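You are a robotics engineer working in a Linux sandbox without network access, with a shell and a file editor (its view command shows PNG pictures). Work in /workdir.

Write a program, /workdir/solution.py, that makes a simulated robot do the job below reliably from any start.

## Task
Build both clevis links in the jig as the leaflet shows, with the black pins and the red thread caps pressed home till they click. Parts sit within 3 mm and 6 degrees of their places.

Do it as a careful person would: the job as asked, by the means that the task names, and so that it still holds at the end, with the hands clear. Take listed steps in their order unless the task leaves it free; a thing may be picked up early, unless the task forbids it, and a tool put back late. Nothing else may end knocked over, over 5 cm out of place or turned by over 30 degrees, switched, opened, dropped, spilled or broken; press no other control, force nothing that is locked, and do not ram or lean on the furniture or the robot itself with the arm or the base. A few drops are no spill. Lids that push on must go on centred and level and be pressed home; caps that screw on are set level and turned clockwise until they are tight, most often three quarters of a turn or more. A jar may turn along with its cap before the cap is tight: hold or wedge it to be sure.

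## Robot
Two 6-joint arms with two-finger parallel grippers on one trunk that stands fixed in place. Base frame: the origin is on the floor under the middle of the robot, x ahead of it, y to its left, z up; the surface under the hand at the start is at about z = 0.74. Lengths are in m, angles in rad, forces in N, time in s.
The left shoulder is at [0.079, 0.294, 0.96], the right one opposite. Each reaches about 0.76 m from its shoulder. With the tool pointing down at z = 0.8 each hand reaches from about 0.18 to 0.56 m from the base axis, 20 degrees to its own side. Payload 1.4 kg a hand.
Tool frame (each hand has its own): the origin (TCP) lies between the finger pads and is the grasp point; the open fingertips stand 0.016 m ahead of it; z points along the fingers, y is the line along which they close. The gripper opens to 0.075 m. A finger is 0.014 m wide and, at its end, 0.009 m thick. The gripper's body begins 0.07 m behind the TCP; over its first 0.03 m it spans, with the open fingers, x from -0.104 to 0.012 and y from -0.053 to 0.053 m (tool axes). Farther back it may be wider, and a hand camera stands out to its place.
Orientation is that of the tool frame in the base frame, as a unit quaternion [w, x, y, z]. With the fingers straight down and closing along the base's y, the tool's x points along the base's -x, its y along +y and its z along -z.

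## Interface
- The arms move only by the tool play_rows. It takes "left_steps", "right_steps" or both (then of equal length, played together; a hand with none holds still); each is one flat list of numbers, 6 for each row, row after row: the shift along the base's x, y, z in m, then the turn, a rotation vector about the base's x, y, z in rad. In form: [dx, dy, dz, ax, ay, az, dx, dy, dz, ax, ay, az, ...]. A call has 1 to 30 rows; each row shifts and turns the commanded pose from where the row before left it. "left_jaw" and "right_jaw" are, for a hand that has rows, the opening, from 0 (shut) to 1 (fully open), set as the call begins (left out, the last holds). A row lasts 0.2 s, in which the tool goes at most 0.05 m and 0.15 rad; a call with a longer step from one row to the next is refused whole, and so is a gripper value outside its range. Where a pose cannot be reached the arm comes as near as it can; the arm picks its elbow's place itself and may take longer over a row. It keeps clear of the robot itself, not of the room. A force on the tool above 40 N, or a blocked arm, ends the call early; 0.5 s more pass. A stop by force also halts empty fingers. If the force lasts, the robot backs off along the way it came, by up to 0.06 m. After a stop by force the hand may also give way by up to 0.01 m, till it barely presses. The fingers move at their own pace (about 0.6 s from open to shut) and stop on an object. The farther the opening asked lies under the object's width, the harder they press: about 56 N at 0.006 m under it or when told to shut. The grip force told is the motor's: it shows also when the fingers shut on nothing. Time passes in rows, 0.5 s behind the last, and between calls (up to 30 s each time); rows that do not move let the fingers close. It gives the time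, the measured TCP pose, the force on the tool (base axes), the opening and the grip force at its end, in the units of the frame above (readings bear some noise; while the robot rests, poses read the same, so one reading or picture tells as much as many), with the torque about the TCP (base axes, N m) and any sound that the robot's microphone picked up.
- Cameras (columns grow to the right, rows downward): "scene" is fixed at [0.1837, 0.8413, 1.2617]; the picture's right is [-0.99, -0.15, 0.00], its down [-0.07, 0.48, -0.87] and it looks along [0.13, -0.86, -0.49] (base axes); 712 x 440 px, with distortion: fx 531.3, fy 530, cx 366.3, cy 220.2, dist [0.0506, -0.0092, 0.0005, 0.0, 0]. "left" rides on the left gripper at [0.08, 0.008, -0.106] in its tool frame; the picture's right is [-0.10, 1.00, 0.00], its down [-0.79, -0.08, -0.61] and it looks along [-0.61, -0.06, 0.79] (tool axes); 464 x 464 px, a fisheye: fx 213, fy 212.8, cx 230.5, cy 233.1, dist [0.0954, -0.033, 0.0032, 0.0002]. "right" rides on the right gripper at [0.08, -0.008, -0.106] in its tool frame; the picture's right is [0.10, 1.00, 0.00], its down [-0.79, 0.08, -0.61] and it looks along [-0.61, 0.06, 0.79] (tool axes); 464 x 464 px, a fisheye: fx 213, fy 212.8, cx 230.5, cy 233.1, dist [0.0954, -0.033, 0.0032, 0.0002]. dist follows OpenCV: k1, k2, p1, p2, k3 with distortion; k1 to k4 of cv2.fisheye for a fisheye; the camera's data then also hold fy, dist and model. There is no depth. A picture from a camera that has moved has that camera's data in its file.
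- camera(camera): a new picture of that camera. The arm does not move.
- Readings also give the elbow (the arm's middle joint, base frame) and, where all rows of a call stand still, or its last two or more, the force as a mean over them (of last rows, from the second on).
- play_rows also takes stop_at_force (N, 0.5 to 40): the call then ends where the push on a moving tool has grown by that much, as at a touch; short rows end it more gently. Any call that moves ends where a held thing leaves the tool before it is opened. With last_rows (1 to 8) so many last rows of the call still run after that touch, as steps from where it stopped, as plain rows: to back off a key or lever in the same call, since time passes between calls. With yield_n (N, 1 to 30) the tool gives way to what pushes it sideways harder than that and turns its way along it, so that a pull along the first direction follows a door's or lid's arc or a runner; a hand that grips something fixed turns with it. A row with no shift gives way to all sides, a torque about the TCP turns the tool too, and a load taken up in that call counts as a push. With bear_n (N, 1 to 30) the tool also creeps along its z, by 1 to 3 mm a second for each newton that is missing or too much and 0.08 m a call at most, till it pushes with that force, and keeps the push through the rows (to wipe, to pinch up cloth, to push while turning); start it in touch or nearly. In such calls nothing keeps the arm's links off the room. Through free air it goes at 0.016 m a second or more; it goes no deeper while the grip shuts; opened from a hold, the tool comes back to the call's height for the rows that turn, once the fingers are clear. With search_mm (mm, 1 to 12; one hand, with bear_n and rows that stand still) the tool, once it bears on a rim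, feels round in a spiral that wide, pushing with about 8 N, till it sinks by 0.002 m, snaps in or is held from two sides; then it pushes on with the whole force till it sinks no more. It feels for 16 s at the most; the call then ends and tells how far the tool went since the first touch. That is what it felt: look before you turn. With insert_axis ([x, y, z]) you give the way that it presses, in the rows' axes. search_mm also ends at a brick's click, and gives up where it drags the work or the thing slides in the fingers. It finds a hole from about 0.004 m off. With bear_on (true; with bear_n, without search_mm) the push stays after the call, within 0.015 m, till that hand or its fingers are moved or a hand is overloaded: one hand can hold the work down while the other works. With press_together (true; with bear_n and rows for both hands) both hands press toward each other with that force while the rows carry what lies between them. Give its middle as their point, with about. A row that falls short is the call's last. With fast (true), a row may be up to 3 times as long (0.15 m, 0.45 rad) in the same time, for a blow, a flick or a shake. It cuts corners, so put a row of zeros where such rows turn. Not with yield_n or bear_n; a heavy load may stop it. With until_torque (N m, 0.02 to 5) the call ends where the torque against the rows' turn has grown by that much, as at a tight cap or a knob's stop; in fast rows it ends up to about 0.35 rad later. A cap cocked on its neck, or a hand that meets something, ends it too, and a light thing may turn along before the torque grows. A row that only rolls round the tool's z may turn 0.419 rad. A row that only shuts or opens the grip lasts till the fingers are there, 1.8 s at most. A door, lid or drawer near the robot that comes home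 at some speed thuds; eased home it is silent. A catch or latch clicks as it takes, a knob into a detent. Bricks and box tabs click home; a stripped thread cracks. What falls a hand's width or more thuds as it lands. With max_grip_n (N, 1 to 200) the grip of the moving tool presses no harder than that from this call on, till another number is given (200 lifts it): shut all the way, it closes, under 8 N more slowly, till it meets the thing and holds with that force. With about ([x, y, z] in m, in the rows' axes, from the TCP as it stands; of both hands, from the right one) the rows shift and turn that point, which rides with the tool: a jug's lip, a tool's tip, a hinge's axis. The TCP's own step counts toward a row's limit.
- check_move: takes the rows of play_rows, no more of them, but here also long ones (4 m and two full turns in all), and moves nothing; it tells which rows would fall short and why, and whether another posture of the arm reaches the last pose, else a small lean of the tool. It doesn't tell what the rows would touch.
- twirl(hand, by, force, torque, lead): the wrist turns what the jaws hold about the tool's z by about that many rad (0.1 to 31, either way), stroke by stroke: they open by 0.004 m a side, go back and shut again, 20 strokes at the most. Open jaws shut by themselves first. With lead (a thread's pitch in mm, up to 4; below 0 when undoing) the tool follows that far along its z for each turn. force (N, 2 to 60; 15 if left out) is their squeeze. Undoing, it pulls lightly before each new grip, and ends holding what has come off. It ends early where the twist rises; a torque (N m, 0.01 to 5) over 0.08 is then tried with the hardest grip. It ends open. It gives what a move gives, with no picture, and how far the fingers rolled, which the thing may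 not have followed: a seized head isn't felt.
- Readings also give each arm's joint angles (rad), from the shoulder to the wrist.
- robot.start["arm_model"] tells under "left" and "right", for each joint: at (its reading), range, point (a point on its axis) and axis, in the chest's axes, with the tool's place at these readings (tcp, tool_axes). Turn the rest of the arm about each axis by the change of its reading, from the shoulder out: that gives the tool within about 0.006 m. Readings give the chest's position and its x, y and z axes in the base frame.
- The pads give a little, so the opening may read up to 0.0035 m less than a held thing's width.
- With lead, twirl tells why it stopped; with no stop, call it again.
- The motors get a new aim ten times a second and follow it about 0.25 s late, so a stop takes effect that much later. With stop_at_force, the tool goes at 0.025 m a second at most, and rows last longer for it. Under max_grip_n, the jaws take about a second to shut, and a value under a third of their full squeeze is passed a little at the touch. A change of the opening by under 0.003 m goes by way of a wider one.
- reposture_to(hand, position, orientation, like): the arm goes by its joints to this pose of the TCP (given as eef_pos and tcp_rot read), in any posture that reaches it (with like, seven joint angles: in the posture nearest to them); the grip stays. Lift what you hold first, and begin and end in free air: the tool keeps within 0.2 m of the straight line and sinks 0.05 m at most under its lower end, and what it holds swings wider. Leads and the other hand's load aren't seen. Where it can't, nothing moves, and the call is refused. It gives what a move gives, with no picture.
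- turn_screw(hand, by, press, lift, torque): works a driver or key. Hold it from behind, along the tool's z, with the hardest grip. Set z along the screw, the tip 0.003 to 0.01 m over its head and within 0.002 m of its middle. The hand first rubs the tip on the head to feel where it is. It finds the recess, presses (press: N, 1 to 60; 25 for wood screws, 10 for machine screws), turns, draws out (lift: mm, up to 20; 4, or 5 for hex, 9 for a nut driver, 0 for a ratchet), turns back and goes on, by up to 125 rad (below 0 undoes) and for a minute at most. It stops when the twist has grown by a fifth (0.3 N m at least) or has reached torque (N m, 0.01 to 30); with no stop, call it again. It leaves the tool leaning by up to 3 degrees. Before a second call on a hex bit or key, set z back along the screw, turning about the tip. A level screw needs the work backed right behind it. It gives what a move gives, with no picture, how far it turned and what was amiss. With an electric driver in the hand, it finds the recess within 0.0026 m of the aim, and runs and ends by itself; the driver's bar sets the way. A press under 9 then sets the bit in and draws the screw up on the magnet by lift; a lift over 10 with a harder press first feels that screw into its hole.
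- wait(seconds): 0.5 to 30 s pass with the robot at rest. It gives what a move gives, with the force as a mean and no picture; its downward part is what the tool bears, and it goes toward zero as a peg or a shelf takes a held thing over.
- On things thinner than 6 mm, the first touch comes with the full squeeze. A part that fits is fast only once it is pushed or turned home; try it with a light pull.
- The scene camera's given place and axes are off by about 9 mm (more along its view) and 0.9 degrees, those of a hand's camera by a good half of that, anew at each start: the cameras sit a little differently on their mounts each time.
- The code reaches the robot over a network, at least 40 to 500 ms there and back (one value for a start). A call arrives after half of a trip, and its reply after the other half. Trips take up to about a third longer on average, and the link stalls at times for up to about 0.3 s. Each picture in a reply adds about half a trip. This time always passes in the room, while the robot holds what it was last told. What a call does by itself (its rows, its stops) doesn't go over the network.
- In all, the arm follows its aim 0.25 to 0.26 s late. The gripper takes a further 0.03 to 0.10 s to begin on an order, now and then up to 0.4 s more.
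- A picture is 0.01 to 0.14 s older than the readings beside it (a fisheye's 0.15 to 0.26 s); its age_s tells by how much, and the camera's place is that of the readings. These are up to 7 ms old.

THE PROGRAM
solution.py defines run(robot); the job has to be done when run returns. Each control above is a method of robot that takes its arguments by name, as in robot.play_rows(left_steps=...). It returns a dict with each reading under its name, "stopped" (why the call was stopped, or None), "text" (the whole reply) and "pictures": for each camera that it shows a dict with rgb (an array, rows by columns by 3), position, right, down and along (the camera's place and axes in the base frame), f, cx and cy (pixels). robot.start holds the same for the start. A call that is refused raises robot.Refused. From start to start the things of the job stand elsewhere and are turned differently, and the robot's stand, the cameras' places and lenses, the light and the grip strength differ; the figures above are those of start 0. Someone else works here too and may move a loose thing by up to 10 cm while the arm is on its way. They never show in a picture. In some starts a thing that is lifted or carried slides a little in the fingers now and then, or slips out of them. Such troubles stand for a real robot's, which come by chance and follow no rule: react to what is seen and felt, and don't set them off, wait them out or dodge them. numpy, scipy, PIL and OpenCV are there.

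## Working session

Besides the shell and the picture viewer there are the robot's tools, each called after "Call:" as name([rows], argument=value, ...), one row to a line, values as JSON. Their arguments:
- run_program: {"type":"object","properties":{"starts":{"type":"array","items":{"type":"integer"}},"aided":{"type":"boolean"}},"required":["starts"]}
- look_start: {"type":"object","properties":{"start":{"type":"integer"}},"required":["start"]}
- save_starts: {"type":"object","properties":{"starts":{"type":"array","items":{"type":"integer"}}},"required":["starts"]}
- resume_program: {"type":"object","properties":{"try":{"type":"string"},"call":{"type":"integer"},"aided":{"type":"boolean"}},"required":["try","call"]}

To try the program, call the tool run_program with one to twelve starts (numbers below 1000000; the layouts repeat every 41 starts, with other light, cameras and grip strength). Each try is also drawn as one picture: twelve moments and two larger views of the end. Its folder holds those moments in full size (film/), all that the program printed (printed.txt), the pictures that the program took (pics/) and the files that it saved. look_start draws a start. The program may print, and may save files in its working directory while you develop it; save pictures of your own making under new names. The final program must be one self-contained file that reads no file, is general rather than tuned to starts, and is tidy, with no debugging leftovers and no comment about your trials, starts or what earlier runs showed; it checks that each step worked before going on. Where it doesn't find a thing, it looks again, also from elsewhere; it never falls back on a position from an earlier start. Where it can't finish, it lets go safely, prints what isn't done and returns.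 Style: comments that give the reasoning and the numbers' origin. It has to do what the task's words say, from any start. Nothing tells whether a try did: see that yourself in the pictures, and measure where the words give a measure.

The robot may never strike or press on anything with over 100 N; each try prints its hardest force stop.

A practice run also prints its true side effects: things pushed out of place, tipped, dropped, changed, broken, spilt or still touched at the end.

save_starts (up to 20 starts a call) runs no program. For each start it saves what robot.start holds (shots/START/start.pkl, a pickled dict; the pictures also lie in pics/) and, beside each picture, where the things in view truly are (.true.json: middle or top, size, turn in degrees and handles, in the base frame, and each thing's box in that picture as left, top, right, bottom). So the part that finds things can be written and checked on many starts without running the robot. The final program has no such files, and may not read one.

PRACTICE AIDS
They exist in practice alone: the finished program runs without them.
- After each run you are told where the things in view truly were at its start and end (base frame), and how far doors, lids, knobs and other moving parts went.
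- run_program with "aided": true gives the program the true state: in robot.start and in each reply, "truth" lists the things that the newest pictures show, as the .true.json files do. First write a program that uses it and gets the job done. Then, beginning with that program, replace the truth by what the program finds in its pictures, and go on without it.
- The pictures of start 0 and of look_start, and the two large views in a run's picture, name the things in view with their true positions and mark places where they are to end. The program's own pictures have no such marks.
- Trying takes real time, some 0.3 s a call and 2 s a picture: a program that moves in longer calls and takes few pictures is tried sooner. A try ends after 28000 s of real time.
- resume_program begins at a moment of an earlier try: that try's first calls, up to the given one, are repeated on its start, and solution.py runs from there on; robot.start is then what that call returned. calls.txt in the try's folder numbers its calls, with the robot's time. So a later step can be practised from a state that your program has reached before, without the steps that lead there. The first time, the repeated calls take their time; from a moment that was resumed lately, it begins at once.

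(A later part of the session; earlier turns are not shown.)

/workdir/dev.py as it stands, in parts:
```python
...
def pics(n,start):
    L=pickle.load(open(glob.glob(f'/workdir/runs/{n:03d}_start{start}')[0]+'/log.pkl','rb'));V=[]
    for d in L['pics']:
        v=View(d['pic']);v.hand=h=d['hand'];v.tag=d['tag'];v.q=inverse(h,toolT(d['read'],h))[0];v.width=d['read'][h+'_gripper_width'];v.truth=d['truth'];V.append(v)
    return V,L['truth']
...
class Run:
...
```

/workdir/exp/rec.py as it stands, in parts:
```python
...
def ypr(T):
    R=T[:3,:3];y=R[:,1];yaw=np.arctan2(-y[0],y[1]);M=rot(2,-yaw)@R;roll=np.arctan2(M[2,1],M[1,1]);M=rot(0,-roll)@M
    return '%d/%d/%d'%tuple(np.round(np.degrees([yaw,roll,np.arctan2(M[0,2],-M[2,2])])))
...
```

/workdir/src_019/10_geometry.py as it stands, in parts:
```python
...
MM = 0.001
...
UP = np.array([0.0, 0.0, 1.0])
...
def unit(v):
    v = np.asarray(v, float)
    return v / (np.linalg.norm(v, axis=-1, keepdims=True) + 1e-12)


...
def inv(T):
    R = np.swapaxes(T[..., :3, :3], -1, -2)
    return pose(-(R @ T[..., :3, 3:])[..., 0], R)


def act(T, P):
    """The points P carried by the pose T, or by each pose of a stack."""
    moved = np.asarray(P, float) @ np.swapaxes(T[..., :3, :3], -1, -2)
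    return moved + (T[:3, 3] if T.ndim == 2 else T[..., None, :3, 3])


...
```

```bash
cd /workdir; export OMP_NUM_THREADS=1; ./lg 19 12 380 600 'jig m|rack|lookout|spot|base|line_up|held|advance|press|GAUGE|TEXT|settle' | cut -c1-140 | sed "s/'//g"
```

```text
 384  642 HOME (pin, blue, -1)
 384  642 MOVE (pin, green, 1) right cost 0.0 w17 [ 0.26 -0.29 0.76] 20/0/0 direct
 386  647 first [0. 0. 0. 0. 0. 0.] False
 386  647 REPLAN
 388  652 search pin [ 0.26 -0.29 0.78] right [pin, cap, cap, cap, cap, pin, pin]
 390  678 search pin [ 0.15 -0.29 0.74] right [pin, cap, cap, cap, cap, pin, pin]
 392  690 search pin [ 0.26 -0.29 0.78] right [pin, pin, pin, cap, cap, cap, cap]
 394  706 search pin [ 0.26 -0.29 0.78] right [pin, pin, pin, cap, cap, cap, cap]
 394  706 MOVE (pin, blue, 1) right cost 5.7 w17 [ 0.68 -0.2 0.76] 40/0/50 via [0.42 0. 0.76]
 396  736 first [ 0.12 1.37 -0.01 -0.25 0.79 -0. ] True
 399  740 hover [ 0.55 0.49 -1.19 -0.39 0.58 0. ] m0.96 s0.80 l148
 399  740 hover [ 2.34 -1.17 -4.32 -0.27 0.27 -0. ] m0.93 s0.75 l179
 407  756 width 16.40 17.40 [ 0.38 -0. 0.69 -0. -0.04 0. ]
 416  769 MOVE (pin, green, -1) right cost 0.0 w17 [0.42 0. 0.76] 90/0/0 direct
 418  773 first [ 2.33 3.47 -0. 0.43 0.93 0. ] True
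 421  777 hover [ 0.11 0.01 -0.43 0.12 0.55 0. ] m0.98 s0.82 l167
 421  777 hover [-0.24 0.37 0.12 -0.2 -0.12 0. ] m1.00 s0.83 l142
 427  788 width 15.30 17.40 [ 0.03 -0. -0.49 0. 0.16 -0. ]
 451  825 HOME (pin, green, -1)
 451  825 MOVE (pin, blue, 1) right cost 5.3 w17 [ 0.51 -0.36 0.75] 2/0/0 via [0.43 0. 0.75]
 453  836 first [0. 0. 0. 0. 0. 0.] False
 453  836 REPLAN
 455  840 search pin [ 0.52 -0.36 0.75] right [pin, cap, cap, cap, pin, cap]
 457  851 search pin [ 0.52 -0.36 0.75] right [pin, cap, cap, cap, pin, cap]
 459  861 search pin [ 0.52 -0.36 0.75] right [pin, cap, cap, pin, cap, cap]
 459  861 MOVE (pin, green, 1) right cost 7.3 w10 [ 0.51 -0.36 0.75] 2/0/-4 via [0.43 0. 0.75]
 461  877 first [ 0.61 1.21 0.04 2.91 -0.59 1.56] True
 464  882 hover [ 0.02 0.1 0.2 2.53 -0.27 0.16] m0.90 s0.62 l190
 464  882 hover [ 0.32 0.33 0.3 1.1 0.52 -0.32] m0.84 s0.71 l133
 472  898 width 8.00 9.80 [-1.26 -0. 1.6 -0. -0.28 0. ]
 474  899 SLID? [-0. 0. -0. 0. 0. -0.] m0.00>0.00 s0.00>0.00
 474  899 TROUBLE the pin does not lie in the fingers as it should
 483  911 search pin [ 0.52 -0.35 0.74] right [pin, cap, cap, cap, pin, cap]
 483  911 MOVE (pin, green, 1) right cost 5.8 w17 [ 0.51 -0.36 0.75] 4/0/12 via [0.43 0. 0.75]
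 485  926 first [ 1.01 -0.42 -1.55 2.24 -2.35 0.2 ] True
 488  931 hover [ 0.09 -0.35 -0.73 -2.34 -0.66 0.29] m0.90 s0.68 l122
 488  931 hover [-1.17 1.09 0.27 -3.07 3.28 -1.7 ] m0.99 s0.73 l127
 492  938 width 16.10 17.40 [-0.56 -0. -0.63 0. -0.07 -0. ]
 501  950 MOVE (pin, green, 1) left cost 1.7 w17 [0.43 0. 0.75] -120/0/38 direct
 504  959 first [ 0.74 1.06 -1.07 0.75 0.18 0.08] True
 507  964 hover [-0.11 -0.28 -0.66 0.18 0.46 0.06] m0.97 s0.70 l167
 507  964 hover [ 0.11 -1.17 -2.38 0.06 0.29 0.01] m0.90 s0.72 l115
 511  971 width 16.30 17.40 [ 0.79 0. 0.61 0. 0.07 -0. ]
 539 1016 PUSH left -120/0/0 29.70
 549 1036 HOME (pin, green, 1)
 549 1036 NO MOVE pin [(pin, blue, 1)] [array([[ 0.05, 0.92, 0.39, 0.26], [-0.11, 0.4 , -0.91, -0.31], [-0.99, -0. , 0.12, 0.74]])]
 552 1043 search pin [ 0.27 -0.32 0.74] right [cap, cap, cap, cap, pin]
 552 1043 MOVE (pin, blue, 1) right cost 5.7 w17 [ 0.26 -0.31 0.75] -72/0/-38 via [0.42 0. 0.76]
 554 1058 first [ 2.1 -0.26 -0.78 -0.92 -0.57 -0.41] True
 557 1064 hover [ 0.35 -0.53 -1.27 -0.15 -0.64 0.07] m0.96 s0.67 l147
 557 1064 hover [-1.14 0.68 0.07 0.36 -1.26 0.78] m0.96 s0.64 l178
 567 1083 width 16.50 17.40 [-1.89 -0. 2.06 0. -0.22 -0. ]
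 576 1097 MOVE (pin, blue, 1) right cost 0.3 w17 [0.42 0. 0.76] 90/0/0 direct
 578 1101 first [ 0.55 6.6 -0. 0.3 0.89 0. ] True
 581 1106 hover [ 0.09 0. -0.4 0.04 0.57 -0. ] m0.96 s0.83 l166
 581 1106 hover [ 1.01 -0.93 -1.36 -0.22 -0.11 0. ] m1.00 s0.83 l144
 591 1124 width 16.40 17.40 [-0.9 -0. -0.25 0. -0.08 -0. ]
```

```bash
cd /workdir; for s in 3 7 11 12 16 19 20; do grep BLOCKED runs/019_start$s/log.txt | awk -v s=$s '{gsub(/[\[\]]/," "); printf "%s:%s(%.1f %.1f %.1f) ", s,$1,$4,$5,$6}'; echo; done | cut -c1-900; for s in 3 7 11 12 16 19 20; do echo -n "$s pushes: "; awk '$3=="MOVE"{k=$4} $3=="PUSH"{printf "%s ",k}' runs/019_start$s/log.txt | tr -d "(',"; echo; done; ./lg 19 11 823 923 'jig m|rack|lookout|spot|base|line_up|held| 24\. |BLOCKED' | cut -c1-100 | head -24
```

```text
7:639(2.7 0.1 18.5) 7:649(2.0 -1.1 18.8) 7:655(2.5 -0.7 19.3) 7:663(2.9 -0.4 19.3) 7:675(1.4 -0.5 18.8) 7:685(1.3 -1.9 18.9) 
11:170(0.5 -0.6 7.9) 11:174(-0.7 -0.7 8.1) 11:178(0.7 -1.0 8.0) 11:182(0.5 1.6 7.0) 11:196(0.3 0.2 6.5) 11:749(0.1 1.0 10.8) 11:754(-0.4 1.0 10.5) 11:759(-1.6 0.4 10.7) 11:769(1.1 1.1 19.9) 11:780(-0.2 1.1 11.0) 11:785(-0.5 0.6 11.2) 11:794(-0.8 1.8 10.9) 11:801(-1.5 1.1 11.2) 11:805(1.4 2.8 20.1) 11:812(-0.5 0.2 10.9) 11:849(-0.7 -1.8 15.9) 11:856(-0.3 -0.8 15.9) 11:861(-1.0 -2.2 16.1) 11:868(1.5 -3.9 14.2) 11:879(-0.2 -1.9 16.1) 11:886(-0.1 -2.8 15.5) 11:891(-0.1 -1.0 14.9) 11:896(-2.4 -2.4 15.9) 11:901(0.9 -3.6 15.4) 11:908(-0.7 -1.9 15.5) 
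12:670(1.5 -0.5 18.5) 12:680(0.8 -0.8 18.9) 12:690(0.7 -0.4 19.1) 12:698(2.8 -0.4 19.5) 12:706(1.6 -0.3 19.2) 12:716(1.1 -1.7 20.0) 12:724(1.3 0.3 19.4) 12:734(-1.1 -1.2 19.5) 12:738(2.6 -0.8 19.6) 12:746(1.5 -0.5 19.6) 12:869(1.0 -1.2 18.1) 

19:115(-1.5 -1.6 7.6) 19:125(0.8 -1.2 7.6) 19:135(1.5 0.6 7.3) 19:145(1.5 0.7 7.2) 19:159(0.5 -0.4 7.9) 19:169(-0.4 -0.1 7.8) 19:173(-0.4 -0.7 8.0) 19:183(1.8 -0.3 7.8) 19:193(-3.7 -1.9 8.4) 19:197(0.8 0.0 8.1) 19:236(0.0 -0.7 7.1) 19:246(0.7 -0.5 6.7) 19:256(-0.2 -0.8 6.8) 19:266(1.3 0.6 6.7) 19:280(0.6 0.5 7.0) 19:290(-0.6 -1.0 6.6) 19:298(-1.7 1.6 7.3) 19:302(-0.7 -0.7 6.8) 19:310(0.2 1.9 7.1) 19:320(0.2 -0.4 7.7) 19:471(-1.8 1.6 7.8) 
20:601(0.6 0.2 18.1) 
3 pushes: fork fork fork fork pin pin cap cap 
7 pushes: fork fork fork fork fork cap cap 
11 pushes: bush bush bush bush fork fork fork fork fork fork cap 
12 pushes: fork fork fork fork pin pin cap cap 
16 pushes: fork fork fork fork fork pin pin cap cap 
19 pushes: bush bush fork fork fork fork pin cap 
20 pushes: fork fork fork fork cap 
 823 1482 search cap [ 0.36 -0.09 0.76] left ['cap', 'cap', 'cap']
 823 1482 MOVE ('cap', 'green', -1) right cost 2.7 w16 [ 0.37 -0.17 0.76] 13/0/-1 direct
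 826 1495 first [ 2.66 3.28 -0.01 0. 0.28 -0.11] True
 829 1499 hover [-0.24 0.01 -1.17 0.01 0.23 -0.03] m0.75 s0.70 l149
 829 1499 hover [-0.82 -1.5 -2.64 -0.03 0.33 0.08] m1.00 s0.76 l98
 832 1505 settle [ 0.84 -0. 1.89]
 834 1510 settle [ 0.95 0.6 -0.5 ]
 835 1511 width 15.50 16.50 [-1.07 0. 0.48 -0. -0.11 0. ]
 842 1520 GAUGE gap 3.2 dip 0.75 [0.19 0.81 2.64]
 848 1530 advance [ 0. 0. 12.] [-0.49 -1.63 16.77] []
 849 1532 advance [0. 0. 4.] [-0.73 -1.75 15.88] []
 855 1542 advance [ 0. 0. 12.] [ 0.08 -0.47 16.68] []
 856 1543 advance [0. 0. 4.] [-0.33 -0.78 15.91] []
 860 1550 advance [-0.91 0.41 12. ] [-1.5 -1.44 16.8 ] []
 861 1552 advance [-0.91 0.41 4. ] [-0.98 -2.19 16.08] []
 867 1562 advance [ 0.91 -0.42 12. ] [ 0.2 -1.55 16.34] []
 868 1564 advance [ 0.91 -0.42 4. ] [ 1.54 -3.89 14.24] []
 872 1568 GAUGE gap 0.7 dip 0.75 [0.12 1.44 0.5 ]
 878 1578 advance [ 0. 0. 12.] [-0.6 -1.21 16.67] []
 879 1580 advance [0. 0. 4.] [-0.2 -1.93 16.07] []
 885 1590 advance [-0.37 -0.82 12. ] [-0.51 -2.08 16.64] []
 886 1592 advance [-0.37 -0.82 4. ] [-0.11 -2.79 15.49] []
 890 1598 advance [ 0.37 0.82 12. ] [-0.07 -0.13 16.49] []
 891 1600 advance [0.37 0.82 4. ] [-0.09 -1.03 14.86] []
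```

```bash
cd /workdir; export OMP_NUM_THREADS=1; cat > exp/t48.py <<'EOF'
# per gauge: true error of the held part along the ray after it, and the fingertips' height at the touch
exec(open('/workdir/dev.py').read());exec(open('/workdir/exp/rec.py').read().split('REC=')[0])
np.set_printoptions(precision=1)
n=int(sys.argv[1]);W=dict(bush='bronze',pin='black',cap='red');E={k:[] for k in W}
for st in sys.argv[2:]:
    R=Run(n,int(st));L=[l for l in open(R.dir+'/log.txt').read().split('\n') if l[:4].strip().isdigit()]
    b=[t for t in R.pics[max(R.pics)]['truth'] if 'blue' in t['name']][0]['centre'];J0=np.array([round((b[0]-.04-.245)/.05)*.05+.245,round(b[1]/.05)*.05,.752])
    for i,l in enumerate(L):
        if 'GAUGE' not in l: continue
        c=int(l.split()[0]);stop=min([int(x.split()[0]) for x in L[i+1:] if 'GAUGE' in x or ' MOVE' in x or 'advance' in x]);e=[]
        k0=[k for k in R.kept if k['call']==c and k['tag']=='held'];J=[k for k in R.kept if k['call']==c and k['tag']=='jig'][-1]
        for k in R.kept:
            if c<k['call']<stop and k['tag']=='held':
                Jk=[j for j in R.kept if j['call']==k['call'] and j['tag']=='jig'][-1]['T'];rel=(inv(Jk)@k['T'])[:3,3]
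                t=min([np.array(x['centre'])-J0 for x in R.pics[k['call']]['truth'] if W[k['name']] in x['name']] or [rel+1],key=lambda p:np.linalg.norm(p-rel))
                ray=unit(k['T'][:3,3]-k['cam'][:3,3]);h=unit(ray*(1,1,0))
                if np.linalg.norm(rel-t)<.01: e.append([(rel-t)@h,(rel-t)@np.cross(UP,h),(rel-t)[2]]);kind=k['name']
        tool=inv(J['T'])@J['tool'];w=R.pics[c]['read'][R.pics[c]['hand']+'_gripper_width'];tip=act(tool,np.array([(x,s*(w/MM/2+y),16) for x in(-5,6) for s in(1,-1) for y in(0,2.7)])*MM)[:,2].min()/MM
        if e: m=np.mean(e,0)*1000;E[kind].append(m)
        if not e or abs(float(l.split()[4]))>1.9 or abs(m[0])>1.1: print(st,c,kind if e else '?',ypr(J['tool']),'gap',l.split()[4],'tip %.1f'%tip,'err',m if e else None,len(e))
for k in E: print(k,len(E[k]),np.mean(E[k],0),np.std(E[k],0))
EOF
python3 exp/t48.py 19 3 7 11 12 14 16 19 20
```

```text
3 458 ? -51/1/0 gap 1.3 tip 57.8 err None 0
3 630 ? 90/-9/0 gap 1.3 tip 1.9 err None 0
3 733 cap -89/0/40 gap 0.6 tip 5.8 err [1.1 0.1 0.2] 4
3 787 cap 89/-10/17 gap 3.3 tip 2.8 err [ 3.4 -0.1 -1.7] 2
7 463 ? -60/-1/0 gap 1.2 tip 57.3 err None 0
7 570 ? 91/0/0 gap 1.8 tip 5.7 err None 0
11 160 ? 1/0/-1 gap 1.4 tip 21.7 err None 0
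11 186 ? 1/0/-1 gap 0.4 tip 22.0 err None 0
11 316 ? -29/0/-10 gap 0.9 tip 21.1 err None 0
11 548 ? 0/-1/1 gap 1.6 tip 58.5 err None 0
11 667 ? 1/1/1 gap 0.8 tip 55.6 err None 0
11 700 ? 91/0/0 gap -0.4 tip 2.9 err None 0
11 842 cap 91/20/0 gap 3.2 tip 3.8 err [ 2.7  0.5 -3.2] 2
11 872 cap 91/20/0 gap 0.7 tip 3.9 err [ 3.6  0.9 -3.9] 2
12 135 bush 49/0/0 gap 2.7 tip 23.3 err [ 0.   0.1 -0.7] 1
12 434 ? -1/1/0 gap 1.1 tip 57.5 err None 0
12 779 ? 89/0/0 gap 0.1 tip 6.4 err None 0
14 176 ? -30/0/-1 gap 3.6 tip 23.7 err None 0
14 233 ? -41/1/-10 gap 2.2 tip 22.3 err None 0
16 454 ? -60/0/1 gap 2.0 tip 58.8 err None 0
16 680 cap 90/0/18 gap 1.3 tip 2.7 err [1.1 0.  0.1] 4
16 713 ? -91/0/0 gap 1.5 tip 5.6 err None 0
20 440 pin -151/1/-10 gap 2.1 tip 58.3 err [ 0.3  0.  -0.4] 2
20 470 ? -30/0/1 gap -0.6 tip 55.1 err None 0
20 526 ? 90/0/0 gap -1.6 tip 2.9 err None 0
bush 32 [ 0.2 -0.1 -1.1] [0.3 0.2 0.2]
pin 21 [ 0.3 -0.  -0.7] [0.3 0.3 0.3]
cap 22 [ 0.6  0.1 -0.2] [1.2 0.3 1.2]
```

```bash
cd /workdir && wc -l src/* && cat build.sh && cat exp/e13.py && cat exp/rec.py
```

```text
   154 src/10_geometry.py
   278 src/20_vision.py
   114 src/30_models.py
    88 src/35_calibration.py
    68 src/40_room.py
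   182 src/45_arm.py
   122 src/50_scene.py
   305 src/55_find.py
   270 src/60_plan.py
   136 src/65_look.py
   178 src/70_skills.py
   273 src/75_fit.py
   123 src/80_job.py
  2291 total
#!/bin/bash
# build.sh exp/eN.py : src + recorder + experiment
cd /workdir; cat src/[1-8]*.py exp/rec.py "$@" > solution.py; python3 -m py_compile solution.py
def run(robot):
    robot=Rec(robot);job=Job(robot);t0=time.time();JOB.append(job);LIMIT[:]=6,1600
    try: job.build()
    except Abort: print('ABORT')
    except Exception as e: say(traceback.format_exc()[-1200:]);print(repr(e)[:200])
    try: job.leave();job.station.view_of(job.station.calibration.jig()[:3,3],0);job.station.park()
    except Exception as e: print(repr(e)[:100])
    say('UNDONE',job.undone())
    dump(job);print('undone',len(job.undone()),'bad',len(BAD),'wall %.0f'%(time.time()-t0))
import pickle,time,traceback
np.set_printoptions(precision=2,suppress=True,linewidth=200)
def fmt(x): return np.r_[x[:3]*1000,np.degrees(x[3:])]
def ypr(T):
    R=T[:3,:3];y=R[:,1];yaw=np.arctan2(-y[0],y[1]);M=rot(2,-yaw)@R;roll=np.arctan2(M[2,1],M[1,1]);M=rot(0,-roll)@M
    return '%d/%d/%d'%tuple(np.round(np.degrees([yaw,roll,np.arctan2(M[0,2],-M[2,2])])))
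REC=[None];LOG=[];KEPT=[]
def say(*a):
    r=REC[0];line='%4d %4.0f '%(r.calls,r.last.get('time',0))+' '.join(('%.2f'%x if isinstance(x,float) else ' '.join(str(x).split())) for x in a)
    with open('log.txt','a') as f: f.write(line+'\n')
    if a[0] in('MOVE','NO MOVE') and JOB:
        W=JOB[0].station.world;SNAP.append(dict(call=r.calls,x=W.calibration.x.copy(),loose=[(p.kind,p.T.copy(),p.failures) for p in W.loose],seated={k:p.T.copy() for k,p in W.seated.items()}))
    if a[0] in('TROUBLE','TROUBLE again','STUCK','NO MOVE'): BAD.append(a[0]+' '+str(a[1])[:50])
    if a[0] in('MOVE','NO MOVE','search') and (len(BAD)>LIMIT[0] or r.last.get('time',0)>LIMIT[1]): raise Abort()
class Abort(Exception): pass
JOB=[];SNAP=[];BAD=[];LIMIT=[99,1e9]
def keep(view,shape,T,tag,screens=()):
    name=[k for k,s in dict(SHAPES,jig=JIG,rack=RACK).items() if s is shape][0]
    KEPT.append(dict(call=REC[0].pics[-1]['call'],tag=tag,name=name,T=T,cam=view.T,tool=view.tool,uv=Outline(view,shape,T,[*view.screens,*screens]).uv.astype(np.float32)))
class Rec:
    def __init__(s,r): s.r=r;s.start=r.start;s.pics=[];s.tag='';s.last=r.start;s.calls=0;s.Refused=r.Refused;s.texts=[];REC[0]=s;s.keys=set(r.start)
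    def play_rows(s,**k):
        s.calls+=1;s.last=r=s.r.play_rows(**k);s.texts.append((s.calls,s.tag,k,r['text']))
        extra=[l for l in r['text'].split('\n') if not l.startswith(('time','left_','right_','chest','left joints','right joints','stops so far'))]
        if extra: say('   TEXT',extra)
        return r
    def check_move(s,**k): s.calls+=1;return s.r.check_move(**k)
    def camera(s,camera):
        s.calls+=1;r=s.r.camera(camera=camera);p=dict(r['pictures'][camera]);p.pop('rgb')
        s.pics.append(dict(call=s.calls,pic=p,hand=camera,tag=s.tag,truth=r.get('truth'),read={k:v for k,v in s.last.items() if k not in('pictures','truth','text')}));return r
def dump(job=None):
    r=REC[0];pickle.dump(dict(pics=r.pics,texts=r.texts,kept=KEPT,truth=r.start.get('truth'),snap=SNAP,world=job and job.station.world and {k:job.station.world.__dict__[k] for k in('rack','table')},calibration=job and job.station.calibration.__dict__,colour=job and {h:a.table_colour for h,a in job.station.arms.items()}),open('log.pkl','wb'))
```

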